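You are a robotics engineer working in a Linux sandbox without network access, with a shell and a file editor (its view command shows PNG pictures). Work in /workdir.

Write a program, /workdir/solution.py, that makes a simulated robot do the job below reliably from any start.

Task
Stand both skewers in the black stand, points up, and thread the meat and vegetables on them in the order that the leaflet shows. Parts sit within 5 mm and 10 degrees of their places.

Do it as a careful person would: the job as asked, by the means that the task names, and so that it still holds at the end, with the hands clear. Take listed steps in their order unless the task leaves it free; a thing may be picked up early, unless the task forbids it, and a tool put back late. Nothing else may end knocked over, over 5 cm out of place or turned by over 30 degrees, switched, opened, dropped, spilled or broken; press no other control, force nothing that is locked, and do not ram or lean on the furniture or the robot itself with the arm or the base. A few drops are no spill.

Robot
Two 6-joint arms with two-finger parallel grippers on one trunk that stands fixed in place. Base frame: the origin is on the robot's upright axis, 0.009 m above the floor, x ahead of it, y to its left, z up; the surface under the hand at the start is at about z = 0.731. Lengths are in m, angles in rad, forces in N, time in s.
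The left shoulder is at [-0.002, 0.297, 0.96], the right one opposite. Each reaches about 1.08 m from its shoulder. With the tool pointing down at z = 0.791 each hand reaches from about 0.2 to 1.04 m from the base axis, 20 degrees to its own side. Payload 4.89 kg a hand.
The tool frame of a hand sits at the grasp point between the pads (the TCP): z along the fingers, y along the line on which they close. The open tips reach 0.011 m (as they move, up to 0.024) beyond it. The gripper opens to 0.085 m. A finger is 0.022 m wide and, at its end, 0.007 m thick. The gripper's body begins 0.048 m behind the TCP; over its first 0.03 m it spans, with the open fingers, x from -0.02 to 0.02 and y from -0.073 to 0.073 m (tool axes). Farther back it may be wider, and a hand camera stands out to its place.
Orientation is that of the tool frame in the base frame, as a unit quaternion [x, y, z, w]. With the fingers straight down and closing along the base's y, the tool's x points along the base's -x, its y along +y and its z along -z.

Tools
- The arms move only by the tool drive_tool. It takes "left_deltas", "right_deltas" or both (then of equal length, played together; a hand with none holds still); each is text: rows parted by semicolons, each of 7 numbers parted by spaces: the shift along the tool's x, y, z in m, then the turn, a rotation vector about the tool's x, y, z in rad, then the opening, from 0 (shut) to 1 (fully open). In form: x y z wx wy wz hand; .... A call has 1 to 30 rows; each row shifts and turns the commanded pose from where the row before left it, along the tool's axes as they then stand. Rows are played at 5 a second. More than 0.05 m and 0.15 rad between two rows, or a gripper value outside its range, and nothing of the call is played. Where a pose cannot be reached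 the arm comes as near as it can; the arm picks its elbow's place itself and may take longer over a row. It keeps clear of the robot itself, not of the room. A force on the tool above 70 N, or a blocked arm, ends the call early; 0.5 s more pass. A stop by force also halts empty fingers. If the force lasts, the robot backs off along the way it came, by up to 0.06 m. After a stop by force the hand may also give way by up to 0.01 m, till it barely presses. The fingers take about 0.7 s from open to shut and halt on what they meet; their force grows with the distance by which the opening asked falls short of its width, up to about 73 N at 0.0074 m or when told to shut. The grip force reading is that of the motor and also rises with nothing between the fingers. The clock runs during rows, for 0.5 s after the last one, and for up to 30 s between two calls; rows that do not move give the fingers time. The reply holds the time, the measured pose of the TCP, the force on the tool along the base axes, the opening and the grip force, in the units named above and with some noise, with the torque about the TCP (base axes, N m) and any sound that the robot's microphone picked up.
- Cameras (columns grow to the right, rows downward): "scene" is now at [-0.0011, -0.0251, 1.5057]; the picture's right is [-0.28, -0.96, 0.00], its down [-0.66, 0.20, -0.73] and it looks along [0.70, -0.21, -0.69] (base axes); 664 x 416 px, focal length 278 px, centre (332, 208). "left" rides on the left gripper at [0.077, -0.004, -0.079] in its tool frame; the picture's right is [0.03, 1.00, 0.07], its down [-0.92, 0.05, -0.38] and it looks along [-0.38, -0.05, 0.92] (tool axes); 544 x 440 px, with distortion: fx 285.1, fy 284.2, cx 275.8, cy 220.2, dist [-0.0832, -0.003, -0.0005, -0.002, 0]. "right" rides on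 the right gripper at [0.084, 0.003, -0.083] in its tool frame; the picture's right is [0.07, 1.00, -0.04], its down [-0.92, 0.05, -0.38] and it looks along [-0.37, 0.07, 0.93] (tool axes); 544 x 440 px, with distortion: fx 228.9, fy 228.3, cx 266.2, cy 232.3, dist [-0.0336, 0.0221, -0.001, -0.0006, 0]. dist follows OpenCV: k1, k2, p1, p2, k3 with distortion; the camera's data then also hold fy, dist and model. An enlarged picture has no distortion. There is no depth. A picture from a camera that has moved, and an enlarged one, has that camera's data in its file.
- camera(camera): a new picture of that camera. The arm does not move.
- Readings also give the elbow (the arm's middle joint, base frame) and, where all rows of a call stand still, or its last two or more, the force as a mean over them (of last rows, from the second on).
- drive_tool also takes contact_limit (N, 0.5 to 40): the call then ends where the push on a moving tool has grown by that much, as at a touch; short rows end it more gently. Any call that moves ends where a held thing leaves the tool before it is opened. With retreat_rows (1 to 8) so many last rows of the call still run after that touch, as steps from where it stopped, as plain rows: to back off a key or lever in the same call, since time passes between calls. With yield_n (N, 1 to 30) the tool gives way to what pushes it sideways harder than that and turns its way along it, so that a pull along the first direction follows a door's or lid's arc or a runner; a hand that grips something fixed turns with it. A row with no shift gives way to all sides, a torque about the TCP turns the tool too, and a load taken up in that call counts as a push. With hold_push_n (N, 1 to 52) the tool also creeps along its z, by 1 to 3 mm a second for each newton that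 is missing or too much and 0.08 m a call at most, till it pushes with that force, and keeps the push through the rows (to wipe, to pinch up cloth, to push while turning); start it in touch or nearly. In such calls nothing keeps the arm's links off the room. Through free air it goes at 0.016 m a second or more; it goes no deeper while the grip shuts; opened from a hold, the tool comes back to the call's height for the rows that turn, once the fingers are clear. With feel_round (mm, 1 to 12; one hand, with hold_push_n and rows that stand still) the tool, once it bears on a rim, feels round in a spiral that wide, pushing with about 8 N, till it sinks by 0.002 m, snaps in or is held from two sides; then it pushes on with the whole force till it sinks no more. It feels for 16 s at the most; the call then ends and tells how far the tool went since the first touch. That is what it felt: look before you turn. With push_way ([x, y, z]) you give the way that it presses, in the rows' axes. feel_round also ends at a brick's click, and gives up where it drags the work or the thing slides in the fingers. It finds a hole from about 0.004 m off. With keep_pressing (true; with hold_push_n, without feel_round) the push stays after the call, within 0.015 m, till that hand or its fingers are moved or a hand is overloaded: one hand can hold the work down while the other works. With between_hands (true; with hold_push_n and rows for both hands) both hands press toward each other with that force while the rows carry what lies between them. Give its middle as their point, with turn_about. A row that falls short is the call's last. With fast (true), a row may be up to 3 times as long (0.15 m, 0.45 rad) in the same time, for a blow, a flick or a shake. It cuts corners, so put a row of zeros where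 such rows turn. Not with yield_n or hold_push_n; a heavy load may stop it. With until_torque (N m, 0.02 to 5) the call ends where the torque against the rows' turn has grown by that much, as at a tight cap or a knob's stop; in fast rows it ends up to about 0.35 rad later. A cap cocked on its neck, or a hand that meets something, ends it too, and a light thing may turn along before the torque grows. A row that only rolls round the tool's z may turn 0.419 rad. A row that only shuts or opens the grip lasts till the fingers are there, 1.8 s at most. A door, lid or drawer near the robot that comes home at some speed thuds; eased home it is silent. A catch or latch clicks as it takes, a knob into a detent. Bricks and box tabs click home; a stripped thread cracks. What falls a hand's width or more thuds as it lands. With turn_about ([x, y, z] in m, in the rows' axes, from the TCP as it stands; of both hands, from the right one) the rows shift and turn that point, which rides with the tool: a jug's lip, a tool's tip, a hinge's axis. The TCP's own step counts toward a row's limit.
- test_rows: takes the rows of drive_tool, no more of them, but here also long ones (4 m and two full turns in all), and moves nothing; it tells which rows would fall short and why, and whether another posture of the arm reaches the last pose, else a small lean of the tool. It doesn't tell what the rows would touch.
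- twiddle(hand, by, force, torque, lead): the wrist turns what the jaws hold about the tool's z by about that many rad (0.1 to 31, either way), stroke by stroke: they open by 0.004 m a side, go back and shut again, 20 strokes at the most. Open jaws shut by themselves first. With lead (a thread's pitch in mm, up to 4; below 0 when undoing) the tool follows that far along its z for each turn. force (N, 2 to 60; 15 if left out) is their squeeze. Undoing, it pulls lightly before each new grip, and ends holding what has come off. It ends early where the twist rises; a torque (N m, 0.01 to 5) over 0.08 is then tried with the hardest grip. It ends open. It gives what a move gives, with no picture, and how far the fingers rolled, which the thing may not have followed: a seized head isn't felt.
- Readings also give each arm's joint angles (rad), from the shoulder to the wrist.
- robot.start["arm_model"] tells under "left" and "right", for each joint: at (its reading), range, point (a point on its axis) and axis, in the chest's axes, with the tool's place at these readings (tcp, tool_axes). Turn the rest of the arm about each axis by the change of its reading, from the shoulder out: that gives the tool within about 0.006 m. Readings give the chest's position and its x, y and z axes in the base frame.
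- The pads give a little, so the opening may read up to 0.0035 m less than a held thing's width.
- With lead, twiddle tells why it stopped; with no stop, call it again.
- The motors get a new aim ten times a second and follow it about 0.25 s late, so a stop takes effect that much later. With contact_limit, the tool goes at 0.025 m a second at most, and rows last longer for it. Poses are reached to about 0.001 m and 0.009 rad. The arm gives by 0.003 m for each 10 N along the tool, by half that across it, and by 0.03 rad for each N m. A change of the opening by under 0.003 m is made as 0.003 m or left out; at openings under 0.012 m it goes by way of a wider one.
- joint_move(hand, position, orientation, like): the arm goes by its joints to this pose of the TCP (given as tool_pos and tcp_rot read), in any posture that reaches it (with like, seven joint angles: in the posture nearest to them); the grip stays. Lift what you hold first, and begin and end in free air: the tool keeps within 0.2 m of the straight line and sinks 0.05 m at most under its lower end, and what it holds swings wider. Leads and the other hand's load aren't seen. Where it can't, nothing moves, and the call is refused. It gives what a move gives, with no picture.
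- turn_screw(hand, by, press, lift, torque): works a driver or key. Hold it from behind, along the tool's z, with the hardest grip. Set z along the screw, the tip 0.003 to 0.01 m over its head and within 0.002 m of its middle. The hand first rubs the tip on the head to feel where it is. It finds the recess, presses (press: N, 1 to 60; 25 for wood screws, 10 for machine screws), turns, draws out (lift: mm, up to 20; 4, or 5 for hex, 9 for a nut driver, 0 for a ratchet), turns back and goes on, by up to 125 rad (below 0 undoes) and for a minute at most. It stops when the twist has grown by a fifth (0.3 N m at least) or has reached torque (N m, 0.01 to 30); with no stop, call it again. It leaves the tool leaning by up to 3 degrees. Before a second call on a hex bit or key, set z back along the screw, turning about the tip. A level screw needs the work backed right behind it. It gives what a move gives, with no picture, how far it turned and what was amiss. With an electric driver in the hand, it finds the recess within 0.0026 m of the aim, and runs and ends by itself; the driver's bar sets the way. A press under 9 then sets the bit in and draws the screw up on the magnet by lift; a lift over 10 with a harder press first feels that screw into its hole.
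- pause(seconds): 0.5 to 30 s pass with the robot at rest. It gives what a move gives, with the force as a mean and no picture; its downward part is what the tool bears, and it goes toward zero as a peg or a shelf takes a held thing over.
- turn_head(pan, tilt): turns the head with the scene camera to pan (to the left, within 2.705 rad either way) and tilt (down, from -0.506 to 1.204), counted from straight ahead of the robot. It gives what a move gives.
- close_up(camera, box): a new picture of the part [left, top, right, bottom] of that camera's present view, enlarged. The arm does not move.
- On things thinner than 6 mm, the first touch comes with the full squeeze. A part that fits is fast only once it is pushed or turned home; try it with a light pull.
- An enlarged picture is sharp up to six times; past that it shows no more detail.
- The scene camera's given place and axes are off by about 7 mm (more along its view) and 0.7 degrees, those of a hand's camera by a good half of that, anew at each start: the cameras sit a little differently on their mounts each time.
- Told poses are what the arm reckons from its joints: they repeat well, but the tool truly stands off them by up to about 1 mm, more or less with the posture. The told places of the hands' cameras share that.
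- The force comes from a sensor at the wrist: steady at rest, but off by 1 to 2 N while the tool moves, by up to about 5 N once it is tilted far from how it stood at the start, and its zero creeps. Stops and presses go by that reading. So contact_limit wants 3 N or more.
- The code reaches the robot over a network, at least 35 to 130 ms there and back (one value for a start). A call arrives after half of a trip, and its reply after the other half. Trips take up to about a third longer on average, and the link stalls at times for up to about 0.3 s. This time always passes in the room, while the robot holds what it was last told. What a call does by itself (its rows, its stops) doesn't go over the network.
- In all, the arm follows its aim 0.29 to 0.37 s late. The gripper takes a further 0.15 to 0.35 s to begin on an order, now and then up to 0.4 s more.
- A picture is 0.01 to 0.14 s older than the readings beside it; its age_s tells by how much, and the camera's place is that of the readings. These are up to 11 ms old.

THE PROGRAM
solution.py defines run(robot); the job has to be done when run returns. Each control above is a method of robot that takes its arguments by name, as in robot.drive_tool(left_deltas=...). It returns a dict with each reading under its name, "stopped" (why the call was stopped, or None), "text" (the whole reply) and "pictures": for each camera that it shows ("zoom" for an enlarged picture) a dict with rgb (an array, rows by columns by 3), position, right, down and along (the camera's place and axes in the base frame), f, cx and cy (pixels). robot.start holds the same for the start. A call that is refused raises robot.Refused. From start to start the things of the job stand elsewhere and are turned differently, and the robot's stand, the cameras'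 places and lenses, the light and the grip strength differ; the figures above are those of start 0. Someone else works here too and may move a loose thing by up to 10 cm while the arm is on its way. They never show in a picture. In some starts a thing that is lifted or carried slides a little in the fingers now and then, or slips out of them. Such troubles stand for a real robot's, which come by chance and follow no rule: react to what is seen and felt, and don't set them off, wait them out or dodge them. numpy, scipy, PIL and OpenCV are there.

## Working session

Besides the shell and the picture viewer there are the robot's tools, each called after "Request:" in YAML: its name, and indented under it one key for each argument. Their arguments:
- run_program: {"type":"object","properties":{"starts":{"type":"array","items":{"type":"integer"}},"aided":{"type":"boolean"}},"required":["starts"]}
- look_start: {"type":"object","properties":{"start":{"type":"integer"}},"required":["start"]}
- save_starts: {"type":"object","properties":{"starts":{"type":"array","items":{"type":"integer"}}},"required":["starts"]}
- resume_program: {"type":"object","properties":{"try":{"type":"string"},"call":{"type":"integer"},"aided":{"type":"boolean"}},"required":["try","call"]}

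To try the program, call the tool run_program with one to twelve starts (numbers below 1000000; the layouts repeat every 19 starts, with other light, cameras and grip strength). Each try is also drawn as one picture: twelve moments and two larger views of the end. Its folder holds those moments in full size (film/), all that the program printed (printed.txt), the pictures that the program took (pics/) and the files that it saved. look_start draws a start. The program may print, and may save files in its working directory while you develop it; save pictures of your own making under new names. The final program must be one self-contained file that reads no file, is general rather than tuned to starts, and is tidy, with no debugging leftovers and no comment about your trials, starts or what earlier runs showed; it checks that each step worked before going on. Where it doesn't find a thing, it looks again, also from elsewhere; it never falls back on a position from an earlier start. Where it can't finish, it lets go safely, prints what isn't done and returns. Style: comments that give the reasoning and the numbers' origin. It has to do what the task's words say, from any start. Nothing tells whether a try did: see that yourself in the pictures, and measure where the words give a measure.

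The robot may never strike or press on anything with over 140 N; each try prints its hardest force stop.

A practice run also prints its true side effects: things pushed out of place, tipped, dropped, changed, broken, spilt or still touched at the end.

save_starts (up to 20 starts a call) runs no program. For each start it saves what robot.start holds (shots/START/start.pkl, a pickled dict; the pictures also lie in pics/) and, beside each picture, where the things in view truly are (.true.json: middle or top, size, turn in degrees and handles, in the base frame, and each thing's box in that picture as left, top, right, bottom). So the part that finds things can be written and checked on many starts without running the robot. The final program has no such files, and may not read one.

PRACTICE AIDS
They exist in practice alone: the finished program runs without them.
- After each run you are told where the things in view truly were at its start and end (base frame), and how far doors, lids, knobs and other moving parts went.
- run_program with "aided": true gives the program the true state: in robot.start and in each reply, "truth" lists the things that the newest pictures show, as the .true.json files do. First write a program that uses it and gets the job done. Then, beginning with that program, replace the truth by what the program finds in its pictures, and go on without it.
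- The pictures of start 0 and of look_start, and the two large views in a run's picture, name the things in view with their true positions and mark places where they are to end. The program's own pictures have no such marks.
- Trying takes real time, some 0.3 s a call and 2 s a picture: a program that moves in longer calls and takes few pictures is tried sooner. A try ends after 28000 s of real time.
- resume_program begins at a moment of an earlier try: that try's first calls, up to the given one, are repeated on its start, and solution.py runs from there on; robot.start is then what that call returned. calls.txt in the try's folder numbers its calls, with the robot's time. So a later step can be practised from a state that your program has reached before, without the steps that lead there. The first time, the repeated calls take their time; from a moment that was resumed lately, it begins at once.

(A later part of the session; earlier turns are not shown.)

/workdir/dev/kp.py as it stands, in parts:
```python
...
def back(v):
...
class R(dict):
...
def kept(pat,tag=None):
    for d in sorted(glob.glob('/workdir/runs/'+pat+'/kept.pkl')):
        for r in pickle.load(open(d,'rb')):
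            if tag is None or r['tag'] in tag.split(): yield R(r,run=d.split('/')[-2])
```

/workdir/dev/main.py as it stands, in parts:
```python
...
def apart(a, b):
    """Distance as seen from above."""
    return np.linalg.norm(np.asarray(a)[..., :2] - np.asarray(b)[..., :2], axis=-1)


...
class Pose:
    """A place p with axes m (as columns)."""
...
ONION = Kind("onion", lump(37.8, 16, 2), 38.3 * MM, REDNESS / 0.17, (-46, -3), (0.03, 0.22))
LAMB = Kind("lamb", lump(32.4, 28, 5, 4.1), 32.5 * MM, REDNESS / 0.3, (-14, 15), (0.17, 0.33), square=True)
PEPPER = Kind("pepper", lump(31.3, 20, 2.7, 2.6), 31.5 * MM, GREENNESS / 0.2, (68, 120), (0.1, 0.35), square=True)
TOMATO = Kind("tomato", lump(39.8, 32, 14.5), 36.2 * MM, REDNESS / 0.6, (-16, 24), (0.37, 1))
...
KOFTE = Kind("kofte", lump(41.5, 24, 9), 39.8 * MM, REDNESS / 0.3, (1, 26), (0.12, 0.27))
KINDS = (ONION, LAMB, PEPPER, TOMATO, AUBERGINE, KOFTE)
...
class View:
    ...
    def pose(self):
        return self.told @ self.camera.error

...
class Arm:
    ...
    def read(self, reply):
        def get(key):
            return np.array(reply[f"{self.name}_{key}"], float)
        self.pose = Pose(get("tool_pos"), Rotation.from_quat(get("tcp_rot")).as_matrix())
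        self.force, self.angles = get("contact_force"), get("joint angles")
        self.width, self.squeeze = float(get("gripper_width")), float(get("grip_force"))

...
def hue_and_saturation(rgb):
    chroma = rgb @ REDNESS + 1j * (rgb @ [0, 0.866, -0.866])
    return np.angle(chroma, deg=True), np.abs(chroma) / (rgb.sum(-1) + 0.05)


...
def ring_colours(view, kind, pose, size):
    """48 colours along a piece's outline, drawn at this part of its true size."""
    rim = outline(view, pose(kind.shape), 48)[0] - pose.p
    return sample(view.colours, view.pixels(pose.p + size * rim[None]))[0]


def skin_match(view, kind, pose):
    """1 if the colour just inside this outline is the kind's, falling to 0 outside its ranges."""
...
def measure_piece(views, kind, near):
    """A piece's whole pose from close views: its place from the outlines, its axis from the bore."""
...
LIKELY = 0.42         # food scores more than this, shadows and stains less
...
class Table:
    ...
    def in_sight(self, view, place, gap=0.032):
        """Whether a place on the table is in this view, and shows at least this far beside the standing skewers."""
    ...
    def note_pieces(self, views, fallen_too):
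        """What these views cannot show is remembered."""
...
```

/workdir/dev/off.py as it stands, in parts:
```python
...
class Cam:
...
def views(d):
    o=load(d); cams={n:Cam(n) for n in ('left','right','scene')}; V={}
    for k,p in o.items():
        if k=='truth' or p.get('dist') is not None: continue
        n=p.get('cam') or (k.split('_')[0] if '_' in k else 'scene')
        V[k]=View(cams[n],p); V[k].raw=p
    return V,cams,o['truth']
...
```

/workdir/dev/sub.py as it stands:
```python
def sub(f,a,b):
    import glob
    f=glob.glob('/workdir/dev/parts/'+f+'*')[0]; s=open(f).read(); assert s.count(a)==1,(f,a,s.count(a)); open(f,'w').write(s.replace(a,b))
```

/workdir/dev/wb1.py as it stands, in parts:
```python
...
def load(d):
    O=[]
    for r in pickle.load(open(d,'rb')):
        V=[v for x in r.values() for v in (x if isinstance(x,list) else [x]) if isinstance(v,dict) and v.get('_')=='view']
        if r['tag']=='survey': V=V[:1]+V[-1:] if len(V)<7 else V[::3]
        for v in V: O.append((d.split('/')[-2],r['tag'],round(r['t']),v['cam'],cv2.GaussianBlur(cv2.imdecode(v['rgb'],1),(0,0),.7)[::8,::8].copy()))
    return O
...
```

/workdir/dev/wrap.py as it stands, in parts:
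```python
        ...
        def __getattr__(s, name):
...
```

```bash
cd /workdir/dev; cat parts/80_cook.py; cat wrap.py; cat off.py; cat kp.py
```

```text
# ---------------------------------------------------------------- doing the job

TRIES = 10  # for each skewer and each piece


class Cook(Lookout):
    def __init__(self, robot):
        super().__init__(robot)
        self.troubles = (Setback, robot.Refused)
        self.last_trouble = None
        self.slips = collections.Counter()  # how often each kind did not come up with the fingers

    # ---- taking, carrying and letting go

    def failure(self, hold, reason):
        """A setback after which another hold is preferred, and with it another view."""
        self.table.failed.append(hold.pose)
        return Setback(reason)

    def close_in(self, hold, tolerance):
        """Bring the open fingers down around a thing; they may end short by this much."""
        if hold.arm.lower(hold.pose, 3 * MM) > tolerance:
            raise self.failure(hold, "the fingers met something on their way down")

    @staticmethod
    def placing(arm, held, place):
        """The aim that makes a thing, now at the pose held, stand upright at this place."""
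        return pose_with(turn_onto(held.axis, UP) @ arm.aim.m, arm.aim.inverse()(held.p), place)

    @staticmethod
    def let_go(way):
        """Open, draw the fingers back from the shaft, and rise to the gate."""
        arm = way.arm
        arm.jaws(way.opening)
        back = -15 * MM * arm.aim.axis
        arm.move(arm.aim + back, step=8 * MM)
        arm.move(Pose(way.gate.p + back, arm.aim.m))

    def set_down(self, way):
        self.rise(way.arm, way.gate.p[2] - self.table.z)
        way.arm.carry(way.gate)
        way.arm.move(way.pose + 0.04 * UP, step=0.015)
        way.arm.lower(way.pose)
        self.let_go(way)

    def deliver(self, load, step):
        """Do a step with what the hand holds, several times if need be; failing that, put the thing back."""
        arm = load.arm
        for tries_left in (3, 2, 1, 0):
            try:
                return step()
            except self.troubles as trouble:
                log('! retry', trouble)  #dbg
                with contextlib.suppress(Setback):
                    self.rise(arm, load.hold.gate.p[2] - self.table.z)
                if not load.in_hand():
                    raise
                if not tries_left:
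                    self.set_down(load.hold)
                    raise

    # ---- skewers

    def stand_skewer(self, side):
        table, plans = self.table, {}
        for skewer, arm, slant in itertools.product(table.skewers, self.arms, SLANTS):
            hold = hold_on_skewer(table, arm, skewer, slant)
            way = hold and way_for_skewer(table, arm, side, hold.pose.inverse() @ skewer)
            if way:  # one that has fallen comes first, while no other stands in the way
                hold.cost += way.cost + 50 * table.by_the_rest(skewer.p) - 100 * table.hope(None, skewer.p)
                plans[hold] = skewer, slant
        if not plans:
            table.tried += [(None, skewer.p) for skewer in table.skewers]
            raise Setback("no skewer can be taken")
        hold = cheapest(plans)
        table.tried.append((None, plans[hold][0].p))
        log('plan', hold.arm.name, hold.cost, plans[hold][1] / DEG, plans[hold][0].p)  #dbg
        load = self.take_skewer(hold, *plans[hold])
        self.deliver(load, lambda: self.insert(load, side))

    def take_skewer(self, hold, skewer, slant):
        """Measure a skewer from the side and from above, and pick it up."""
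        arm = hold.arm
        across = unit(np.cross(skewer.axis, UP))
        across *= np.sign(across @ (arm.base - skewer.p))
        nearer, farther = (arm.above(hold.gate + aside * across, self.table.z + TRAVEL) for aside in (0.22, -0.22))
        arm.swing(nearer if arm.posture(nearer) else farther)
        arm.jaws(hold.opening)
        views = [arm.camera.look(skewer(UP * 0.06), 0.11)]
        arm.swing(hold.gate)
        arm.move(hold.pose + 0.07 * UP, rest=1)
        views.append(arm.camera.look(skewer(UP * 0.04), 0.085))
        keep('take_skewer', views=views, skewer=skewer)  #dbg
        skewer = skewer_in_planes(skewer, [skewer_plane(view, skewer, 0.12) for view in views])
        skewer, contrast = slide_to_handle(views[1], skewer, 15 * MM)
        log('skewer', contrast, skewer.axis, truth=('steel', skewer(UP * 0.086)))  #dbg
        planned, hold = hold, hold_on_skewer(self.table, arm, skewer, slant)
        if contrast < 0.3 or not hold or not arm.reaches(arm.aim, hold.pose):
            raise self.failure(planned, "the skewer is not where it was")
        arm.move(hold.pose + 25 * MM * UP)
        self.close_in(hold, 4 * MM)
        arm.jaws(0)
        log('shut', arm.width, arm.squeeze, arm.force)  #dbg
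        load = HeldSkewer(hold, skewer)
        if not load.in_hand():
            raise self.failure(hold, "the fingers did not get the shaft")
        arm.move(arm.aim + 0.04 * UP, step=0.01)
        return load

    def insert(self, load, side):
        table, arm = self.table, load.arm
        way = way_for_skewer(table, arm, side, load.grip)
        if not way:
            raise Setback("the socket is out of reach")
        if (way.pose @ load.grip).axis[2] < 0.5:
            log('! skewer back onto the rest')  #dbg
            return self.set_down(way)
        self.rise(arm, SKEWER_TRAVEL)
        arm.carry(way.gate)
        arm.move(way.pose + UP * (18 * MM - TANG[0]), rest=2)
        if not load.in_hand():
            raise Setback("the skewer has slipped from the fingers")
        self.check_stand(arm)
        # The pads keep the shaft in the hand's middle plane; the head sees where it is in that plane.
        # It sees the stand in the same picture, which tells by how much it errs.
        stand, socket = table.plates[STAND], table.socket(side)
        view = self.head.look(stand.p + 0.1 * UP, 0.15)
        seen = fit_outline(STAND.shape, stand, [view.sight(STAND.tint)], SLIDE_AND_SPIN, 8 * MM)[0]
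        error = seen(SOCKETS[side]) - socket
        keep('insert', view=view, guess=arm.pose @ load.grip, error=error, stand=stand, side=side, tool=arm.pose)  #dbg
        eye, normal = skewer_plane(view, arm.pose @ load.grip + error, 0.19)
        held = skewer_in_planes(arm.pose @ load.grip, [(arm.pose.p, arm.pose.m[:, 1]), (eye - error, normal)])
        held = slide_to_handle(view, held, 15 * MM)[0]
        log('held', (held.p - arm.pose(load.grip.p)) / MM, held.axis, truth=('steel', held(UP * 0.086)))  #dbg
        load.grip = arm.pose.inverse() @ held
        if angle_between(held.axis, UP) > 4 * DEG:
            raise Setback("the skewer has turned in the fingers")
        seated = self.placing(arm, held, socket)
        # The socket's chamfer is 2 mm wide, and 10 N make the arm give by about that much.
        for aside in pattern(1.5 * MM, 3.5 * MM):
            arm.move(seated + aside + UP * (10 * MM - TANG[0]), rest=1)
            arm.lower(seated + aside + -10 * MM * UP, force=10)
            log('inserted', (arm.pose.p - seated.p) / MM, arm.force)  #dbg
            if arm.pose.p[2] - seated.p[2] < -TANG[0] / 2:
                return self.let_go(way)
        raise Setback("the skewer did not go into its socket")

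    # ---- food

    def thread_next(self, side):
        table = self.table
        kind = RECIPES[side][len(table.stacks[side])]
        guess = max((piece for piece in table.pieces if piece.kind is kind), default=None,
                    key=lambda piece: piece.score * table.hope(kind, piece.pose.p))
        if not guess:
            raise Setback(f"no {kind.name} is in sight")
        table.tried.append((kind, guess.pose.p))
        piece = self.inspect(guess)
        hold = best_hold(table, self.arms, piece, side)
        if hold:
            load = self.take_piece(hold, piece)
            table.awaits = side
            self.deliver(load, lambda: self.thread(load, side))
            table.awaits = None
            table.stacks[side].append(kind)
        else:
            hold, way = detour(table, self.arms, piece, side)
            log('! detour', kind.name, hold.cost, way.pose.p)  #dbg
            self.deliver(self.take_piece(hold, piece), lambda: self.set_down(way))

    def inspect(self, guess):
        """Measure a piece from close by, and make sure that no other kind fits it better."""
        kind, place = guess.kind, guess.pose.p
        views = list(self.views_from_above(place, 0.06))
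        if not views:
            raise Setback(f"the {kind.name} is out of reach")
        piece = max((measure_piece(views, other, place) for other in KINDS), key=lambda piece: piece.score)
        keep('inspect', views=views, guess=guess, piece=piece)  #dbg
        log('inspect', kind.name, guess.score, piece.kind.name, piece.score, piece.pose.axis, truth=(kind.name, piece.pose.p))  #dbg
        if piece.kind is not kind or piece.score < LIKELY:
            self.table.tried += [(kind, place)] * 4
            raise Setback(f"no {kind.name} is where one seemed to be")
        return self.table.settled(piece)

    def take_piece(self, hold, piece):
        arm, kind = hold.arm, piece.kind
        self.park(but=arm)
        arm.swing(hold.gate)
        arm.opening = hold.opening
        arm.move(hold.pose + 0.05 * UP, rest=1)
        view = arm.camera.look(piece.pose.p, 0.045)
        pose, fit = fit_outline(kind.shape, piece.pose, [close_sight(view, kind, piece.pose.p)], SLIDE, 6 * MM)
        keep('last', view=view, piece=piece, pose=pose, fit=fit)  #dbg
        log('last look', arm.name, hold.cost, bearing(hold.pose.axis) / DEG, fit, (pose.p - piece.pose.p) / MM, truth=(kind.name, pose.p))  #dbg
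        if fit < 0.35:
            raise self.failure(hold, f"the {kind.name} is not where it was")
        hold.pose += pose.p - piece.pose.p
        arm.move(hold.pose + -0.04 * downward(hold.pose.m))
        self.close_in(hold, kind.height / 5)
        # One slip may be chance; after more, this kind is held a little more firmly.
        arm.pinch(width_between_pads(piece, hold.pose.m), np.clip(self.slips[kind] - 1, 0, 3))
        load = HeldPiece(hold, kind, pose)
        with contextlib.suppress(Setback):
            arm.move(arm.aim + 0.04 * UP, step=0.01, rest=2)
            if not load.has_slid():
                self.table.forget(pose.p)
                return load
        self.slips[kind] += 1
        if load.in_hand():
            arm.lower(hold.pose)
        raise Setback(f"the {kind.name} did not come up with the fingers")

    def thread(self, load, side):
        table, arm, kind = self.table, load.arm, load.kind
        self.rise(arm)
        way = way_onto_skewer(table, load.hold, side, kind, load.grip)
        if not way:
            raise Setback(f"the {kind.name} cannot reach its seat as it is held")
        height = way.pose(load.grip.p)[2]
        to_point = table.point(side)[2] + kind.height / 2 - height
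        aside = way.gate + 0.19 * arm.inward(way.gate)  # from here the piece does not hide the stand
        arm.carry(aside)
        arm.move(aside)
        self.check_stand(arm)
        place = at_height(table.socket(side), height)
        arm.carry(way.gate)
        arm.move(pose_with(way.pose.m, load.grip.p, place + UP * (to_point + 20 * MM)), step=0.01, rest=2)
        if load.has_slid():
            raise Setback(f"the {kind.name} has slid in the fingers")
        seated = self.placing(arm, arm.pose @ load.grip, place)
        arm.move(seated + UP * (to_point + 7 * MM), step=0.01, rest=1)
        # The grip is too light for a miss to be felt: the point would push the piece up between the pads.
        if arm.lower(seated + UP * (to_point - 10 * MM)) > 0 or load.has_slid():
            raise Setback(f"the point missed the {kind.name}'s bore")
        arm.lower(seated + UP * (to_point - kind.height))
        arm.lower(seated + 7 * MM * UP, 5 * MM)
        arm.lower(seated, MM)
        log('seated', (arm.pose.p - seated.p) / MM, arm.force, arm.squeeze)  #dbg
        self.let_go(way)

    # ---- the whole job

    def steps_left(self):
        """For each unfinished skewer its next layer (-1 is to stand it up) and its side, in the leaflet's order."""
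        stacks = self.table.stacks
        steps = [(len(stacks[side]) if side in stacks else -1, side) for side in SIDES]
        return sorted((layer, side) for layer, side in steps if layer < len(RECIPES[side]))

    def attempt(self, step, *arguments):
        """Tells whether the step went well. If not, the fingers let go of whatever they still touch."""
        try:
            step(*arguments)
            return True
        except self.troubles as trouble:
            log('! SETBACK', step.__name__, arguments, trouble)  #dbg
            self.last_trouble = trouble
            for arm in self.arms:
                arm.jaws(min(max(arm.opening, arm.width + 8 * MM), arm.FULLY_OPEN))
            return False

    def work(self):
        if not any(self.attempt(self.get_ready) for _ in range(3)):
            return
        tries = collections.Counter()

        def next_step():
            return next((step for step in self.steps_left() if tries[step] < TRIES), None)

        while any(self.attempt(self.survey, again or tries[next_step()] > 1) for again in range(3)) and next_step():
            layer, side = next_step()
            tries[layer, side] += 1
            self.attempt(self.stand_skewer if layer < 0 else self.thread_next, side)


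def run(robot):
    cook = Cook(robot)
    cook.work()
    for layer, side in cook.steps_left():
        state = "is not in the stand and lacks" if layer < 0 else "lacks"
        lacking = ", ".join(kind.name for kind in RECIPES[side][max(layer, 0):])
        print(f"Not done: the {('left', 'right')[side]} skewer {state} {lacking}.")
    if cook.steps_left():
        print(f"The last trouble: {cook.last_trouble}.")
    cook.attempt(cook.park)
# ======== dev wrapper
import pickle, time, traceback
np.set_printoptions(precision=3, suppress=True, linewidth=200)
_S = dict(t=0, truth=[], kept=[], seen=[], out=None, tools={})
def _fmt(v):
    if isinstance(v, (float, np.floating)): return '%.3g' % v
    if isinstance(v, np.ndarray): return str(v.round(1 if np.abs(v).max() > 1.5 else 3))
    if isinstance(v, (list, tuple)): return '(' + ' '.join(map(_fmt, v)) + ')'
    return str(v)
def log(*a, truth=None):
    s = ''
    if truth:
        c = [t for t in _S['truth'] if truth[0] in t['name']]
        if c:
            t = min(c, key=lambda t: np.linalg.norm(truth[1] - t['centre'])); s = '| err %s tilt %s' % (((truth[1] - t['centre']) / MM).round(1), t.get('tilt'))
    line = ' '.join(['%6.1f' % _S['t'], *map(_fmt, a), s])
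    if _S['out'] is None: _S['out'] = open('log.txt', 'w')
    print(line, file=_S['out'], flush=True)
    if str(a[0]).startswith('!'): print(line[:110])
def _plain(v):
    if isinstance(v, View): return dict(_='view', rgb=cv2.imencode('.png', v.rgb)[1], p=v.pose.p, m=v.pose.m, f=v.f, c=v.centre, cam=v.camera.name, truth=getattr(v, 'truth', None))
    if isinstance(v, Pose): return dict(_='pose', p=v.p.copy(), m=v.m.copy())
    if isinstance(v, Piece): return dict(_='piece', kind=v.kind.name, pose=_plain(v.pose), score=v.score)
    if isinstance(v, Table): return dict(_='table', z=v.z, plates=[_plain(v.plates.get(p)) for p in (STAND, REST, LARGE_BOARD, SMALL_BOARD)], feet=v.leaflet_feet, skewers=_plain(getattr(v, 'skewers', [])), pieces=_plain(v.pieces), stacks={k: len(s) for k, s in v.stacks.items()})
    if isinstance(v, (list, tuple)): return [_plain(x) for x in v]
    return v
def keep(tag, **k): _S['kept'].append(dict(tag=tag, t=_S['t'], **{n: _plain(v) for n, v in k.items()}))
_init = View.__init__
def _init2(self, *a): _init(self, *a); self.truth = _S['truth']
View.__init__ = _init2
_run = run
def _fault(robot, name, k): pass
def run(robot):
    trace = []
    class Spy:
        start = robot.start; Refused = robot.Refused
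        def __getattr__(s, name):
            def call(**k):
                _fault(robot, name, k)
                r = getattr(robot, name)(**k)
                _S['t'] = r.get('time_s', _S['t'])
                if name in ('close_up', 'camera'): _S['truth'] = r.get('truth') or []
                trace.append(dict(call=name, t=_S['t'], args=k, **{n: v for n, v in r.items() if n not in ('pictures', 'text')}))
                extra = [l[:130] for l in r['text'].split('\n') if l and not l.startswith(('left', 'right', 'chest', 'head', 'time')) and 'changed by as much' not in l]
                if extra and name != 'close_up': log('   >', name, *extra)
                return r
            return call
    t0 = time.time()
    try: _run(Spy())
    except Exception: print(traceback.format_exc()[-700:])
    log('! end; real', time.time() - t0, 'cpu', time.process_time())
    pickle.dump(_S['kept'], open('kept.pkl', 'wb'))
    pickle.dump(trace, open('trace.pkl', 'wb'))
import pickle,glob,sys,time
from main import *
from data import load
from mt import montage
np.set_printoptions(precision=2,suppress=True,linewidth=200)
class Cam:
    def __init__(s,name): s.name=name; s.error=Pose(np.zeros(3)); s.arm=None if name=='scene' else name
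def views(d):
    o=load(d); cams={n:Cam(n) for n in ('left','right','scene')}; V={}
    for k,p in o.items():
        if k=='truth' or p.get('dist') is not None: continue
        n=p.get('cam') or (k.split('_')[0] if '_' in k else 'scene')
        V[k]=View(cams[n],p); V[k].raw=p
    return V,cams,o['truth']
def B(v): return np.ascontiguousarray(v.rgb[...,::-1])
NEW=sorted(glob.glob('/workdir/runs/014_start*'))
def cviews(d):
    V,cams,T=views(d); E=pickle.load(open('/workdir/dev/cal.pkl','rb')).get(d)
    if E:
        for n,c in cams.items(): c.error=Pose(*E[n])
    return V,cams,T
def rectv(v,O,a,b,lim,s,gamma=1,grid=0):
    uu=lim[0]+np.arange(int((lim[1]-lim[0])*s))/s; vv=lim[3]-np.arange(int((lim[3]-lim[2])*s))/s
    X=O+uu[None,:,None]*a*MM+vv[:,None,None]*b*MM; uv=v.pixels(X).astype(np.float32)
    im=(255*(cv2.remap(B(v),uv[...,0],uv[...,1],cv2.INTER_CUBIC)/255.)**gamma).astype(np.uint8)
    if grid:
      for u in range(-500,501,grid):
        x=int((u-lim[0])*s); cv2.putText(im,str(u),(x-10,12),0,0.33,(0,255,255))
        for w in range(-500,501,grid):
            y=int((lim[3]-w)*s); cv2.circle(im,(x,y),1,(0,0,255),-1); cv2.putText(im,str(w),(0,y+4),0,0.33,(0,255,255))
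    return im
def tz(T): return min(t['foot_top_z'][0] for t in T if t['tilt']==0)
def kind_of(t): return next((k for k in KINDS if k.name in t['name']),None)
def overlay(v,X,half,items,size=220,gamma=1):
    "crop about point X with outlines of point clouds"
    u=v.pixels(X); s=size/(2*half*v.scale(X)); A=np.array([[s,0,size/2-s*u[0]],[0,s,size/2-s*u[1]]])
    im=(255*(cv2.warpAffine(B(v),A,(size,size),flags=cv2.INTER_CUBIC)/255.)**gamma).astype(np.uint8)
    for pts,col in zip(items,itertools.cycle([(255,255,0),(0,255,0),(255,0,255)])):
        for p in v.pixels(outline(v,pts,36)[0] if len(pts)>3 else pts): cv2.circle(im,tuple(np.rint((A[:,:2]@p+A[:,2])*8).astype(int).tolist()),7,col,-1,cv2.LINE_AA,3)
    return im
from off import *
def back(v):
    if isinstance(v,list): return [back(x) for x in v]
    if not isinstance(v,dict) or '_' not in v: return v
    k=v['_']
    if k=='pose': return Pose(v['p'],v['m'])
    if k=='piece': return Piece(KN[v['kind']],back(v['pose']),v['score'])
    if k=='view':
        m=v['m']; w=View(Cam(v['cam']),dict(rgb=cv2.imdecode(v['rgb'],1),position=v['p'],right=m[:,0],down=m[:,1],along=m[:,2],f=v['f'],cx=v['c'][0]+.5,cy=v['c'][1]+.5)); w.truth=v['truth']; return w
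    if k=='table':
        t=Table(); t.z=v['z']; t.plates={p:back(x) for p,x in zip((STAND,REST,LARGE_BOARD,SMALL_BOARD),v['plates']) if x}; t.leaflet_feet=v['feet']; t.skewers=back(v['skewers']); t.pieces=back(v['pieces']); t.stacks={s:list(RECIPES[s][:n]) for s,n in v['stacks'].items()}; return t
KN={k.name:k for k in KINDS}
class R(dict):
    def __getattr__(s,k): s[k]=back(s[k]); return s[k]
def kept(pat,tag=None):
    for d in sorted(glob.glob('/workdir/runs/'+pat+'/kept.pkl')):
        for r in pickle.load(open(d,'rb')):
            if tag is None or r['tag'] in tag.split(): yield R(r,run=d.split('/')[-2])
```

```bash
cd /workdir/dev; cat wb1.py; cat sub.py; cat build.py; cat v4.py; ls /workdir/runs | tail -30; ls /workdir/runs/048_start621 /workdir/runs/048_start621/pics | head -30; ls /workdir/shots | head -50; nproc; df -h /workdir
```

```text
from kp import *
import os
from multiprocessing import Pool
def load(d):
    O=[]
    for r in pickle.load(open(d,'rb')):
        V=[v for x in r.values() for v in (x if isinstance(x,list) else [x]) if isinstance(v,dict) and v.get('_')=='view']
        if r['tag']=='survey': V=V[:1]+V[-1:] if len(V)<7 else V[::3]
        for v in V: O.append((d.split('/')[-2],r['tag'],round(r['t']),v['cam'],cv2.GaussianBlur(cv2.imdecode(v['rgb'],1),(0,0),.7)[::8,::8].copy()))
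    return O
if __name__=='__main__':
    if not os.path.exists('wb.pkl'):
        with Pool(2) as p: C=sum(p.map(load,sorted(glob.glob('../runs/03[569]*/kept.pkl')+glob.glob('../runs/04[05678]*/kept.pkl'))),[])
        pickle.dump(C,open('wb.pkl','wb'))
    C=pickle.load(open('wb.pkl','rb')); print(len(C))
    X=[]
    for run,tag,t,cam,im in C:
        if tag=='inspect':
            m=np.median(im.reshape(-1,3),0); X.append((np.ptp(m)/m.mean(),run[-3:],t,cam,m))
    X.sort(key=lambda x:-x[0]); print(np.percentile([x[0] for x in X],[50,90,95,99,100]).round(2)); seen=set()
    for x in X:
        if x[1] not in seen and len(seen)<14: seen.add(x[1]); print('%.2f'%x[0],*x[1:],end=' | ')
    print(); print([(x[2],x[3][0],x[4].astype(int).tolist()) for x in sorted(X,key=lambda x:x[2]) if x[1]=='621' and x[3]=='right'])
def sub(f,a,b):
    import glob
    f=glob.glob('/workdir/dev/parts/'+f+'*')[0]; s=open(f).read(); assert s.count(a)==1,(f,a,s.count(a)); open(f,'w').write(s.replace(a,b))
import glob,sys
src='\n\n'.join(open(f).read() for f in sorted(glob.glob('/workdir/dev/parts/*.py')))
open('/workdir/dev/main.py','w').write(src+'\n\ndef log(*a,**k): pass\ndef keep(*a,**k): pass\n')
if 'final' in sys.argv: open('/workdir/solution.py','w').write(''.join(l for l in src.splitlines(True) if '#dbg' not in l))
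if 'dev' in sys.argv: open('/workdir/solution.py','w').write(src+'\n\n'+open('/workdir/dev/wrap.py').read())
if 'faults' in sys.argv:
    pd,pm,seed=sys.argv[sys.argv.index('faults')+1:][:3]
    open('/workdir/solution.py','w').write(src+'\n\n'+open('/workdir/dev/wrap.py').read()+open('/workdir/dev/faults.py').read().replace('PD, PM',pd+', '+pm).replace('SEED',seed))
from kp import *
# usage: v4.py run t0 t1 [run t0 t1 ...]
ims=[];L=[]
a=sys.argv[1:]
for run,t0,t1 in zip(a[::3],a[1::3],a[2::3]):
  for r in kept(run,'sight last after inspect'):
    if float(t0)<=r.t<=float(t1):
        if r.tag=='sight': K=KN[r.kind]; im=overlay(r.view,r.pose.p,.035,[r.pose(K.shape)]); L.append('%.0f sight %.2f'%(r.t,r.fit))
        elif r.tag=='last': im=overlay(r.view,r.pose.p,.04,[r.pose(r.piece.kind.shape)]); L.append('%.0f last %.2f'%(r.t,r.fit))
        elif r.tag=='inspect':
            p=r.piece; ims.append(overlay(r.views[0],p.pose.p,.04,[p.pose(p.kind.shape)])); L.append('%.0f insp %s %.2f'%(r.t,p.kind.name,p.score)); im=overlay(r.views[1],p.pose.p,.04,[p.pose(p.kind.shape)]); L.append('')
        else: im=overlay(r.view,r.place,.04,[]); L.append('%.0f after'%r.t)
        ims.append(im)
montage(ims,cols=min(7,len(ims)),w=220,labels=L)
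046_start523
046_start524
046_start525
046_start526
046_start527
046_start528
047_start600
047_start601
047_start602
047_start603
047_start604
047_start605
047_start606
047_start607
047_start608
047_start609
047_start610
047_start611
048_start612
048_start613
048_start614
048_start615
048_start616
048_start617
048_start618
048_start619
048_start620
048_start621
048_start629
048_start648
/workdir/runs/048_start621:
calls.txt
film
film.png
kept.pkl
log.txt
pics
printed.txt
solution.py
trace.pkl

/workdir/runs/048_start621/pics:
000_left.json
000_left.png
000_right.json
000_right.png
000_scene.json
000_scene.png
025_zoom.json
025_zoom.png
026_zoom.json
026_zoom.png
027_zoom.json
027_zoom.png
031_zoom.json
031_zoom.png
034_zoom.json
034_zoom.png
038_zoom.json
038_zoom.png
0
1
10
1000
1001
1002
1003
1004
1005
1006
1007
1008
1009
1010
11
12
13
14
15
16
17
18
19
2
20
21
28
3
30
38
4
49
5
57
6
68
7
8
9
2
Filesystem      Size  Used Avail Use% Mounted on
/dev/vda        252G   18G   64G  22% /
```

```bash
cd /workdir/dev; cat > wb2.py <<'E'
from kp import *
C=pickle.load(open('casts.pkl','rb')); print(len(C), list(C.items())[:2])
def cast(rgb):
    some=cv2.GaussianBlur(rgb.astype(np.float32),(0,0),.7)[::4,::4].reshape(-1,3); light=some.mean(1)
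    ok=(light>.55*np.percentile(light,75))&(some.max(1)<250)
    return np.median(some[ok]/light[ok,None],0)
X=[]
for (run,cam),c in C.items():
    im=cv2.imread(f'/workdir/runs/{run}/pics/000_{cam}.png')
    if im is None: continue
    e=cast(im[...,::-1]); X.append((np.ptp(e/c),run,cam,c,e))
X.sort(key=lambda x:-x[0]); print(np.percentile([x[0] for x in X],[50,90,99,100]))
for x in X[:12]: print('%.2f'%x[0],*x[1:])
print(sorted([round(float(np.ptp(c)),2) for c in C.values()])[-20:])
E
python wb2.py
```

```text
264 [(('035_start300', 'scene'), array([1.03, 1.05, 0.93])), (('035_start300', 'left'), array([1.03, 1.05, 0.92]))]
[0.06 0.14 0.22 0.34]
0.34 045_start509 left [1.02 1.   0.98] [1.18 1.03 0.79]
0.23 045_start494 left [0.98 1.04 0.98] [1.1  1.01 0.88]
0.23 036_start320 right [1.01 1.01 0.98] [1.12 1.02 0.86]
0.22 039_start311 left [1.05 1.01 0.95] [1.17 0.99 0.85]
0.21 047_start604 left [1.02 1.04 0.94] [1.14 0.94 0.93]
0.21 035_start311 left [1.05 1.01 0.94] [1.17 0.99 0.85]
0.20 039_start406 left [0.99 1.06 0.95] [1.09 1.05 0.86]
0.18 035_start305 right [1.04 1.05 0.91] [1.15 0.96 0.89]
0.18 047_start603 right [1.02 1.01 0.97] [1.11 1.01 0.88]
0.18 048_start612 left [0.98 1.01 1.01] [1.08 0.99 0.94]
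0.17 045_start494 right [1.01 1.04 0.95] [1.12 1.01 0.88]
0.17 035_start313 left [1.1 1.  0.9] [1.14 1.06 0.79]
[0.23, 0.23, 0.23, 0.24, 0.24, 0.24, 0.24, 0.25, 0.26, 0.26, 0.26, 0.27, 0.27, 0.28, 0.28, 0.3, 0.31, 0.31, 0.33, 0.45]
```

```bash
cd /workdir/dev
cat > e1.py <<'E'
from sub import sub
sub('20','''class View:
    """An enlarged''','''def lit_pixels(rgb):
    """A sample of the pixels that are neither dark nor overexposed: their colours at brightness 1, their brightness."""
    some = rgb[::4, ::4].reshape(-1, 3).astype(np.float32)
    light = some.mean(1)
    lit = (light > 0.55 * np.percentile(light, 75)) & (some.max(1) < 250)
    return some[lit] / light[lit, None], light[lit]


class View:
    """An enlarged''')
sub('20','''        some = rgb[::4, ::4].reshape(-1, 3)
        light = some.mean(1)
        grey = (np.ptp(some, axis=1) < 0.36 * light) & (light > 0.55 * np.percentile(light, 75)) & (some.max(1) < 250)
        if grey.sum() < 200:
            return rgb / max(np.median(light), 1)
        return rgb / (np.median(some[grey] / light[grey, None], 0) * np.median(light[grey]))
''','''        tints, light = lit_pixels(rgb)
        grey = np.ptp(tints / self.camera.cast, axis=1) < 0.36
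        if grey.sum() < 200:
            return rgb / (self.camera.cast * max(np.median(rgb), 1))
        return rgb / (np.median(tints[grey], 0) * np.median(light[grey]))
''')
sub('20','''        self.error = Pose(np.zeros(3))

''','''        self.error = Pose(np.zeros(3))
        self.cast = np.ones(3, np.float32)  # how it shows grey

''')
sub('30','''def correct_cameras(views, pairs):''','''def note_casts(views):
    """Most of the room is grey, so the colour that a camera shows most is its cast."""
    for camera in {view.camera for view in views}:
        camera.cast = np.median(np.vstack([lit_pixels(view.rgb)[0] for view in views if view.camera is camera]), 0)


def correct_cameras(views, pairs):''')
sub('75','''        correct_cameras(views + hand_views, pairs)
''','''        correct_cameras(views + hand_views, pairs)
        note_casts(views + hand_views)
''')
E
python e1.py
sed -i "s/def __init__(s,name): s.name=name; s.error/def __init__(s,name,cast=(1,1,1)): s.cast=np.float32(cast); s.name=name; s.error/" off.py
python - <<'E'
s=open('/workdir/dev/kp.py').read()
s=s.replace("Cam(v['cam'])","Cam(v['cam'],v.get('cast',CASTS.get((NOW[0],v['cam']),(1,1,1))))")
s=s.replace("def back(v):","CASTS=pickle.load(open('/workdir/dev/casts.pkl','rb')); NOW=[None]\ndef back(v):",1)
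s=s.replace("def __getattr__(s,k): s[k]","def __getattr__(s,k): NOW[0]=s['run']; s[k]")
open('/workdir/dev/kp.py','w').write(s)
s=open('/workdir/dev/wrap.py').read()
s=s.replace("cam=v.camera.name,","cam=v.camera.name, cast=v.camera.cast,")
open('/workdir/dev/wrap.py','w').write(s)
E
python build.py dev; grep -n "close_up" ../runs/048_start621/calls.txt | head -24; cat ../runs/048_start621/pics/031_zoom.json
```

```text
20:20 33.8 s close_up
21:21 34.0 s close_up
22:22 34.1 s close_up
25:25 38.1 s close_up
28:28 41.5 s close_up
31:31 44.7 s close_up
34:34 50.8 s close_up
37:37 56.3 s close_up
40:40 62.2 s close_up
43:43 65.6 s close_up
46:46 68.9 s close_up
49:49 73.0 s close_up
53:53 82.1 s close_up
56:56 85.6 s close_up
59:59 88.8 s close_up
62:62 94.9 s close_up
65:65 100.3 s close_up
68:68 106.2 s close_up
71:71 109.7 s close_up
74:74 113.1 s close_up
77:77 117.1 s close_up
79:79 125.5 s close_up
80:80 125.6 s close_up
81:81 125.7 s close_up
{"position": [0.4812, -0.0388, 1.2225], "right": [-0.2255, 0.9397, 0.2573], "down": [0.7017, -0.0265, 0.712], "along": [0.6758, 0.3411, -0.6534], "f": 476.4, "cx": 551.9, "cy": 129.0, "age_s": 0.024}
```

```bash
cd /workdir/dev; cat > wb3.py <<'E'
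from kp import *
X=[]
for d in sorted(glob.glob('/workdir/runs/04[78]_*')):
    run=d.split('/')[-1]; T=pickle.load(open(d+'/trace.pkl','rb')); P=sorted(glob.glob(d+'/pics/*_zoom.png'),key=lambda f:int(f.split('/')[-1].split('_')[0]))
    cams=[t['args']['camera'] for t in T if t['call']=='close_up']
    n=next(i for i in range(4,40) if cams[i]=='scene')
    for cam in ('scene','left','right'):
        ims=[cv2.imread(P[i])[...,::-1] for i in range(1,n) if cams[i]==cam]
        e=np.median(np.vstack([lit_pixels(im)[0] for im in ims]),0); c=CASTS[run,cam]; X.append((np.ptp(e/c),run,cam,c,e,len(ims)))
X.sort(key=lambda x:-x[0])
for x in X[:5]+[x for x in X if '621' in x[1]]: print('%.2f'%x[0],*x[1:])
E
python wb3.py
cat > in1.py <<'E'
from kp import *
from multiprocessing import Pool
def f(r):
    g=r.guess; P=[measure_piece(r.views,k,g.pose.p) for k in KINDS]; P.sort(key=lambda p:-p.score)
    own=next(p for p in P if p.kind is g.kind)
    c=ring_colours(r.views[0],g.kind,own.pose,.87); skin=np.median(c[np.argsort(c@g.kind.tint)[24:]],0)
    return '%s %5.0f %s %-9s was %-9s %.2f | now %s | own %.2f match %.2f hue/sat %.0f %.2f'%(r['run'][-3:],r.t,r.views[0].camera.name[0],g.kind.name,r.piece.kind.name,r.piece.score,' '.join('%s %.2f'%(p.kind.name[:4],p.score) for p in P[:2]),own.score,skin_match(r.views[0],g.kind,own.pose),*hue_and_saturation(skin))
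if __name__=='__main__':
    for pat in sys.argv[1:]:
        for r in kept(pat,'inspect'): print(f(r),flush=True)
E
timeout 550 python in1.py 048_start621 048_start620
```

```text
0.04 047_start604 right [1.   1.04 0.96] [1.02 1.04 0.94] 9
0.04 048_start621 right [0.76 1.03 1.21] [0.78 1.03 1.19] 9
0.04 047_start609 left [1.02 0.98 1.  ] [1.03 0.98 0.98] 9
0.04 047_start601 left [1.01 1.   0.99] [1.02 1.01 0.97] 9
0.03 048_start612 right [0.99 1.01 1.  ] [1.01 1.01 0.98] 9
0.04 048_start621 right [0.76 1.03 1.21] [0.78 1.03 1.19] 9
0.02 048_start621 left [1.09 1.   0.92] [1.1 1.  0.9] 9
0.01 048_start621 scene [1.09 0.98 0.93] [1.08 0.98 0.94] 2
621   239 r onion     was aubergine 0.24 | now onio 0.75 aube 0.15 | own 0.75 match 0.87 hue/sat -0 0.05
621   262 r onion     was aubergine 0.22 | now onio 0.52 aube 0.13 | own 0.52 match 0.60 hue/sat 3 0.05
621   356 l onion     was kofte     0.83 | now koft 0.83 lamb 0.38 | own 0.01 match 0.02 hue/sat 12 0.24
621   448 l onion     was kofte     0.86 | now koft 0.86 lamb 0.40 | own 0.01 match 0.03 hue/sat 12 0.23
621   544 l onion     was lamb      0.79 | now lamb 0.79 koft 0.26 | own 0.15 match 0.44 hue/sat -0 0.26
621   639 l onion     was lamb      0.84 | now lamb 0.84 koft 0.26 | own 0.19 match 0.51 hue/sat -0 0.26
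621   732 l onion     was kofte     0.83 | now koft 0.83 lamb 0.37 | own 0.01 match 0.03 hue/sat 12 0.24
621   826 l onion     was kofte     0.85 | now koft 0.85 lamb 0.40 | own 0.01 match 0.03 hue/sat 12 0.23
621   921 l onion     was lamb      0.78 | now lamb 0.77 koft 0.23 | own 0.20 match 0.57 hue/sat -0 0.25
621  1017 l onion     was lamb      0.83 | now lamb 0.83 koft 0.26 | own 0.18 match 0.47 hue/sat -0 0.26
621  1039 r aubergine was aubergine 0.82 | now aube 0.79 koft 0.00 | own 0.79 match 1.00 hue/sat 42 0.08
621  1236 l kofte     was kofte     0.83 | now koft 0.84 lamb 0.38 | own 0.84 match 1.00 hue/sat 12 0.24
621  1371 r aubergine was aubergine 0.73 | now aube 0.63 koft 0.01 | own 0.63 match 1.00 hue/sat -124 0.03
621  1535 l kofte     was kofte     0.86 | now koft 0.86 lamb 0.39 | own 0.86 match 1.00 hue/sat 11 0.23
621  1680 r tomato    was tomato    0.88 | now toma 0.95 koft 0.00 | own 0.95 match 1.00 hue/sat 11 0.64
620   234 r onion     was onion     0.94 | now onio 0.94 lamb 0.26 | own 0.94 match 1.00 hue/sat -10 0.16
620   384 r aubergine was aubergine 0.82 | now aube 0.82 pepp 0.05 | own 0.82 match 1.00 hue/sat 56 0.08
620   534 l lamb      was lamb      0.55 | now lamb 0.55 toma 0.33 | own 0.55 match 0.65 hue/sat 12 0.36
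620   654 l kofte     was kofte     0.83 | now koft 0.82 lamb 0.40 | own 0.82 match 1.00 hue/sat 17 0.19
620   793 r pepper    was pepper    0.77 | now pepp 0.77 aube 0.18 | own 0.77 match 1.00 hue/sat 81 0.20
620   956 r aubergine was aubergine 0.76 | now aube 0.76 pepp 0.02 | own 0.76 match 1.00 hue/sat -83 0.02
620  1108 r lamb      was tomato    0.52 | now lamb 0.49 toma 0.33 | own 0.49 match 0.59 hue/sat 11 0.37
620  1131 l lamb      was kofte     0.84 | now koft 0.85 lamb 0.42 | own 0.42 match 0.99 hue/sat 16 0.20
620  1222 r lamb      was lamb      0.56 | now lamb 0.56 toma 0.45 | own 0.56 match 0.69 hue/sat 11 0.36
620  1342 l kofte     was kofte     0.83 | now koft 0.84 lamb 0.39 | own 0.84 match 1.00 hue/sat 16 0.20
620  1473 r tomato    was tomato    0.91 | now toma 0.91 pepp 0.00 | own 0.91 match 1.00 hue/sat 12 0.65
620  1647 r tomato    was tomato    0.96 | now toma 0.96 lamb 0.00 | own 0.96 match 1.00 hue/sat 12 0.59
```

```bash
cd /workdir/dev; cat > hs2.py <<'E'
from kp import *
from multiprocessing import Pool
def hs(v,k,pose):
    c=ring_colours(v,k,pose,.87); skin=np.median(c[np.argsort(c@k.tint)[24:]],0); return (*hue_and_saturation(skin),skin.mean())
def f(d):
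    O=[]; S=None
    for r in kept(d,'inspect survey'):
        if r.tag=='survey': S=r; continue
        p=r.piece
        if p.score>.5:
            O.append((d,r.t,p.kind.name,'hand',p.score,*hs(r.views[0],p.kind,p.pose),p.kind is r.guess.kind))
            if p.kind is r.guess.kind:
                for v in S.parts[:3]:
                    if S.table.in_sight(v,p.pose.p): O.append((d,r.t,p.kind.name,'head',r.guess.score,*hs(v,p.kind,r.guess.pose),True)); break
    return O
if __name__=='__main__':
    D=[d.split('/')[-2] for d in sorted(glob.glob('../runs/03[569]*/kept.pkl')+glob.glob('../runs/04[05678]*/kept.pkl'))]
    with Pool(2) as p: X=sum(p.map(f,D,1),[])
    pickle.dump(X,open('hs2.pkl','wb'))
E
time python hs2.py
cat > hs3.py <<'E'
from kp import *
X=pickle.load(open('hs2.pkl','rb'))
for k in KINDS:
    for cam in ('hand','head'):
        A=np.array([x[4:8] for x in X if x[2]==k.name and x[3]==cam and x[8]])
        q=[0,2,16,50,84,98,100]
        print('%-9s %s n=%d'%(k.name,cam,len(A)),'score',np.percentile(A[:,0],[0,2,16,50]),'hue',np.percentile(A[:,1],q).round(0),k.hue,'sat',np.percentile(A[:,2],q),k.saturation,'light',np.percentile(A[:,3],[2,50,98]))
E
python hs3.py
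```

```text
onion     hand n=89 score [0.77 0.83 0.91 0.95] hue [-42. -40. -32. -24. -14.  -6.  -1.] (-46, -3) sat [0.1  0.11 0.14 0.16 0.18 0.21 0.23] (0.03, 0.22) light [0.35 0.48 0.63]
onion     head n=86 score [0.72 0.8  0.87 0.92] hue [-40. -38. -30. -21. -14.  -6.  -3.] (-46, -3) sat [0.06 0.1  0.14 0.16 0.19 0.22 0.22] (0.03, 0.22) light [0.27 0.35 1.03]
lamb      hand n=181 score [0.55 0.64 0.76 0.81] hue [-9. -7. -3.  7. 12. 17. 18.] (-14, 15) sat [0.19 0.21 0.23 0.26 0.29 0.34 0.36] (0.17, 0.33) light [0.42 0.69 0.88]
lamb      head n=181 score [0.46 0.63 0.83 0.86] hue [-7. -6. -2.  7. 11. 16. 18.] (-14, 15) sat [0.18 0.19 0.22 0.26 0.28 0.33 0.35] (0.17, 0.33) light [0.6  0.77 0.96]
pepper    hand n=98 score [0.52 0.57 0.7  0.77] hue [ 73.  74.  77.  82.  91. 108. 112.] (68, 120) sat [0.13 0.14 0.16 0.18 0.23 0.33 0.38] (0.1, 0.35) light [0.41 0.89 1.15]
pepper    head n=94 score [0.68 0.73 0.82 0.88] hue [ 74.  74.  77.  81.  87. 108. 109.] (68, 120) sat [0.12 0.13 0.14 0.16 0.2  0.32 0.32] (0.1, 0.35) light [0.43 1.01 1.18]
tomato    hand n=171 score [0.59 0.77 0.9  0.95] hue [-8. -5. -1.  5. 12. 17. 18.] (-16, 24) sat [0.34 0.37 0.42 0.49 0.57 0.66 0.69] (0.37, 1) light [0.4  0.59 0.75]
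tomato    head n=167 score [0.76 0.82 0.89 0.93] hue [-6. -5. -1.  5. 12. 16. 17.] (-16, 24) sat [0.33 0.38 0.42 0.48 0.57 0.65 0.68] (0.37, 1) light [0.55 0.64 0.84]
aubergine hand n=173 score [0.59 0.65 0.73 0.78] hue [-123.  -89.  -64.   -8.   52.   58.   61.] (-180, 180) sat [0.   0.   0.01 0.02 0.09 0.11 0.11] (0, 0.13) light [0.36 0.49 1.46]
aubergine head n=168 score [0.31 0.48 0.75 0.82] hue [-83. -75. -59. -31.  -7.  10.  17.] (-180, 180) sat [0.01 0.02 0.03 0.04 0.05 0.07 0.09] (0, 0.13) light [0.15 0.25 0.39]
kofte     hand n=171 score [0.68 0.79 0.82 0.83] hue [ 2.  4.  9. 16. 22. 27. 27.] (1, 26) sat [0.14 0.15 0.17 0.2  0.23 0.26 0.27] (0.12, 0.27) light [0.48 0.76 0.93]
kofte     head n=171 score [0.35 0.66 0.82 0.9 ] hue [ 3.  5.  9. 16. 22. 25. 27.] (1, 26) sat [0.12 0.15 0.17 0.19 0.22 0.24 0.25] (0.12, 0.27) light [0.69 0.83 0.99]
real	0m17.665s
user	0m30.726s
sys	0m3.214s
```

```bash
cd /workdir/dev; cat > cf1.py <<'E'
from kp import *
import main
from multiprocessing import Pool
def hs(v,k,pose):
    c=ring_colours(v,k,pose,.87); skin=np.median(c[np.argsort(c@k.tint)[24:]],0); return hue_and_saturation(skin)
RED=(ONION,LAMB,KOFTE,TOMATO)
def f(d):
    O=[]; first=None; seen=set()
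    main.skin_match=lambda *a: 1.0
    for r in kept(d,'inspect'):
        p=r.piece
        if p.score>.5 and p.kind is r.guess.kind and p.kind in RED and p.kind.name not in seen:
            seen.add(p.kind.name)
            P=[measure_piece(r.views,k,r.guess.pose.p) for k in RED]
            O.append((d,r.t,p.kind.name,[(q.score,*hs(r.views[0],q.kind,q.pose)) for q in P]))
    return O
if __name__=='__main__':
    D=[d.split('/')[-2] for d in sorted(glob.glob('../runs/04[578]*/kept.pkl')+glob.glob('../runs/039*/kept.pkl'))]
    with Pool(2) as p: X=sum(p.map(f,D,1),[])
    pickle.dump(X,open('cf1.pkl','wb'))
E
time OMP_NUM_THREADS=1 timeout 570 python cf1.py
```

```text
real	1m29.346s
user	2m54.244s
sys	0m1.104s
```

```bash
cd /workdir/dev; cat > cf2.py <<'E'
from kp import *
X=pickle.load(open('cf1.pkl','rb')); RED=(ONION,LAMB,KOFTE,TOMATO); N=[k.name for k in RED]
def m(h,s,R): return np.exp(-((h-np.clip(h,*R[0]))/8)**2-((s-np.clip(s,*R[1]))/.05)**2)
OLD=[(k.hue,k.saturation) for k in RED]
NEWR=[((-48,2),(.03,.24)),((-14,20),(.16,.37)),((-1,31),(.11,.28)),((-16,24),(.33,1))]
ALL=[((-180,180),(0,1))]*4
for name,RR in (('old',OLD),('new',NEWR),('none',ALL)):
    print(name)
    for i,n in enumerate(N):
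        S=np.array([[q[0]*m(q[1],q[2],R) for q,R in zip(x[3],RR)] for x in X if x[2]==n])
        marg=S[:,i]-np.delete(S,i,1).max(1)
        print('  ',n,len(S),'own min',S[:,i].min().round(2),'others max',S.max(0),'margin',np.sort(marg)[:4])
E
python cf2.py
```

```text
old
   onion 47 own min 0.77 others max [0.98 0.29 0.3  0.  ] margin [0.61 0.67 0.68 0.68]
   lamb 47 own min 0.55 others max [0.39 0.87 0.32 0.33] margin [0.22 0.34 0.36 0.36]
   kofte 48 own min 0.8 others max [0.23 0.45 0.88 0.01] margin [0.37 0.37 0.38 0.39]
   tomato 48 own min 0.89 others max [0.   0.06 0.01 0.97] margin [0.87 0.9  0.9  0.91]
new
   onion 47 own min 0.77 others max [0.98 0.36 0.35 0.  ] margin [0.6  0.6  0.61 0.61]
   lamb 47 own min 0.58 others max [0.39 0.87 0.32 0.54] margin [0.21 0.28 0.31 0.33]
   kofte 48 own min 0.8 others max [0.41 0.45 0.88 0.09] margin [0.36 0.37 0.38 0.39]
   tomato 48 own min 0.89 others max [0.   0.31 0.01 0.97] margin [0.65 0.68 0.8  0.86]
none
   onion 47 own min 0.77 others max [0.98 0.5  0.42 0.6 ] margin [0.35 0.38 0.38 0.39]
   lamb 47 own min 0.58 others max [0.44 0.87 0.32 0.57] margin [0.2  0.28 0.28 0.28]
   kofte 48 own min 0.8 others max [0.59 0.45 0.88 0.59] margin [0.21 0.22 0.24 0.24]
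   tomato 48 own min 0.89 others max [0.89 0.55 0.57 0.97] margin [0.05 0.06 0.07 0.08]
```

```bash
cd /workdir/dev; cat > cf3.py <<'E'
from kp import *
import main
from multiprocessing import Pool
RED=(ONION,LAMB,KOFTE,TOMATO,PEPPER)
OLD=[(k.hue,k.saturation) for k in RED]
NEWR=[((-48,2),(.03,.24)),((-14,20),(.16,.37)),((-1,31),(.11,.28)),((-16,24),(.33,1)),((66,120),(.1,.42))]
def f(d):
    O=[]; R=list(kept(d,'inspect survey'))
    T=[(r.piece.kind,r.piece.pose.p) for r in R if r.tag=='inspect' and r.piece.score>.5]
    S=[r for r in R if r.tag=='survey']
    for s in (S[2],S[min(7,len(S)-1)]):
      for name,RR in (('old',OLD),('new',NEWR)):
        for k,x in zip(RED,RR): k.hue,k.saturation=x
        t=s.table; t.pieces=[]; t.note_pieces(s.parts[:3],False)
        for k in RED:
            tr=[p.score for p in t.pieces if p.kind is k and any(kk is k and apart(pp,p.pose.p)<.012 for kk,pp in T)]
            ot=[p.score for p in t.pieces if p.kind is k and any(kk is not k and apart(pp,p.pose.p)<.022 for kk,pp in T) and not any(kk is k and apart(pp,p.pose.p)<.022 for kk,pp in T)]
            no=[p.score for p in t.pieces if p.kind is k and not any(apart(pp,p.pose.p)<.022 for kk,pp in T)]
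            O.append((d,s.t,name,k.name,max(tr,default=0),max(ot,default=0),max(no,default=0)))
    return O
if __name__=='__main__':
    D=[d.split('/')[-2] for d in sorted(glob.glob('../runs/04[578]*/kept.pkl')+glob.glob('../runs/039*/kept.pkl'))]
    with Pool(2) as p: X=sum(p.map(f,D,1),[])
    pickle.dump(X,open('cf3.pkl','wb'))
    for k in RED:
        for name in ('old','new'):
            A=np.array([x[4:] for x in X if x[2]==name and x[3]==k.name and x[4]>0 and '621' not in x[0]])
            print(k.name,name,len(A),'true',np.sort(A[:,0])[:3],'other',np.sort(A[:,1])[-3:],'none',np.sort(A[:,2])[-4:],(A[:,2]>LIKELY).sum(),'margin',np.sort(A[:,0]-A[:,1:].max(1))[:4])
E
time OMP_NUM_THREADS=1 timeout 570 python cf3.py
```

```text
onion old 46 true [0.72 0.79 0.84] other [0.53 0.53 0.68] none [0. 0. 0. 0.] 0 margin [0.18 0.36 0.38 0.39]
onion new 46 true [0.72 0.79 0.84] other [0.63 0.66 0.68] none [0.26 0.27 0.28 0.3 ] 0 margin [0.18 0.25 0.27 0.31]
lamb old 94 true [0.47 0.53 0.62] other [0.78 0.78 0.78] none [0.38 0.38 0.85 0.85] 2 margin [-0.16 -0.09 -0.03 -0.02]
lamb new 94 true [0.47 0.55 0.62] other [0.78 0.79 0.79] none [0.38 0.38 0.85 0.85] 2 margin [-0.18 -0.08 -0.03 -0.02]
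kofte old 94 true [0.67 0.68 0.68] other [0.62 0.62 0.64] none [0.29 0.3  0.43 0.44] 2 margin [0.06 0.09 0.09 0.16]
kofte new 94 true [0.67 0.68 0.68] other [0.62 0.63 0.64] none [0.29 0.3  0.43 0.44] 2 margin [0.06 0.08 0.09 0.16]
tomato old 94 true [0.88 0.88 0.89] other [0. 0. 0.] none [0.   0.86 0.86 0.87] 3 margin [0.01 0.02 0.07 0.89]
tomato new 94 true [0.88 0.88 0.89] other [0.51 0.58 0.61] none [0.27 0.86 0.86 0.87] 3 margin [0.01 0.02 0.07 0.29]
pepper old 49 true [0.78 0.78 0.8 ] other [0. 0. 0.] none [0. 0. 0. 0.] 0 margin [0.78 0.78 0.8  0.8 ]
pepper new 49 true [0.78 0.78 0.8 ] other [0.   0.   0.26] none [0. 0. 0. 0.] 0 margin [0.68 0.78 0.78 0.8 ]
real	1m7.319s
user	2m2.126s
sys	0m9.289s
```

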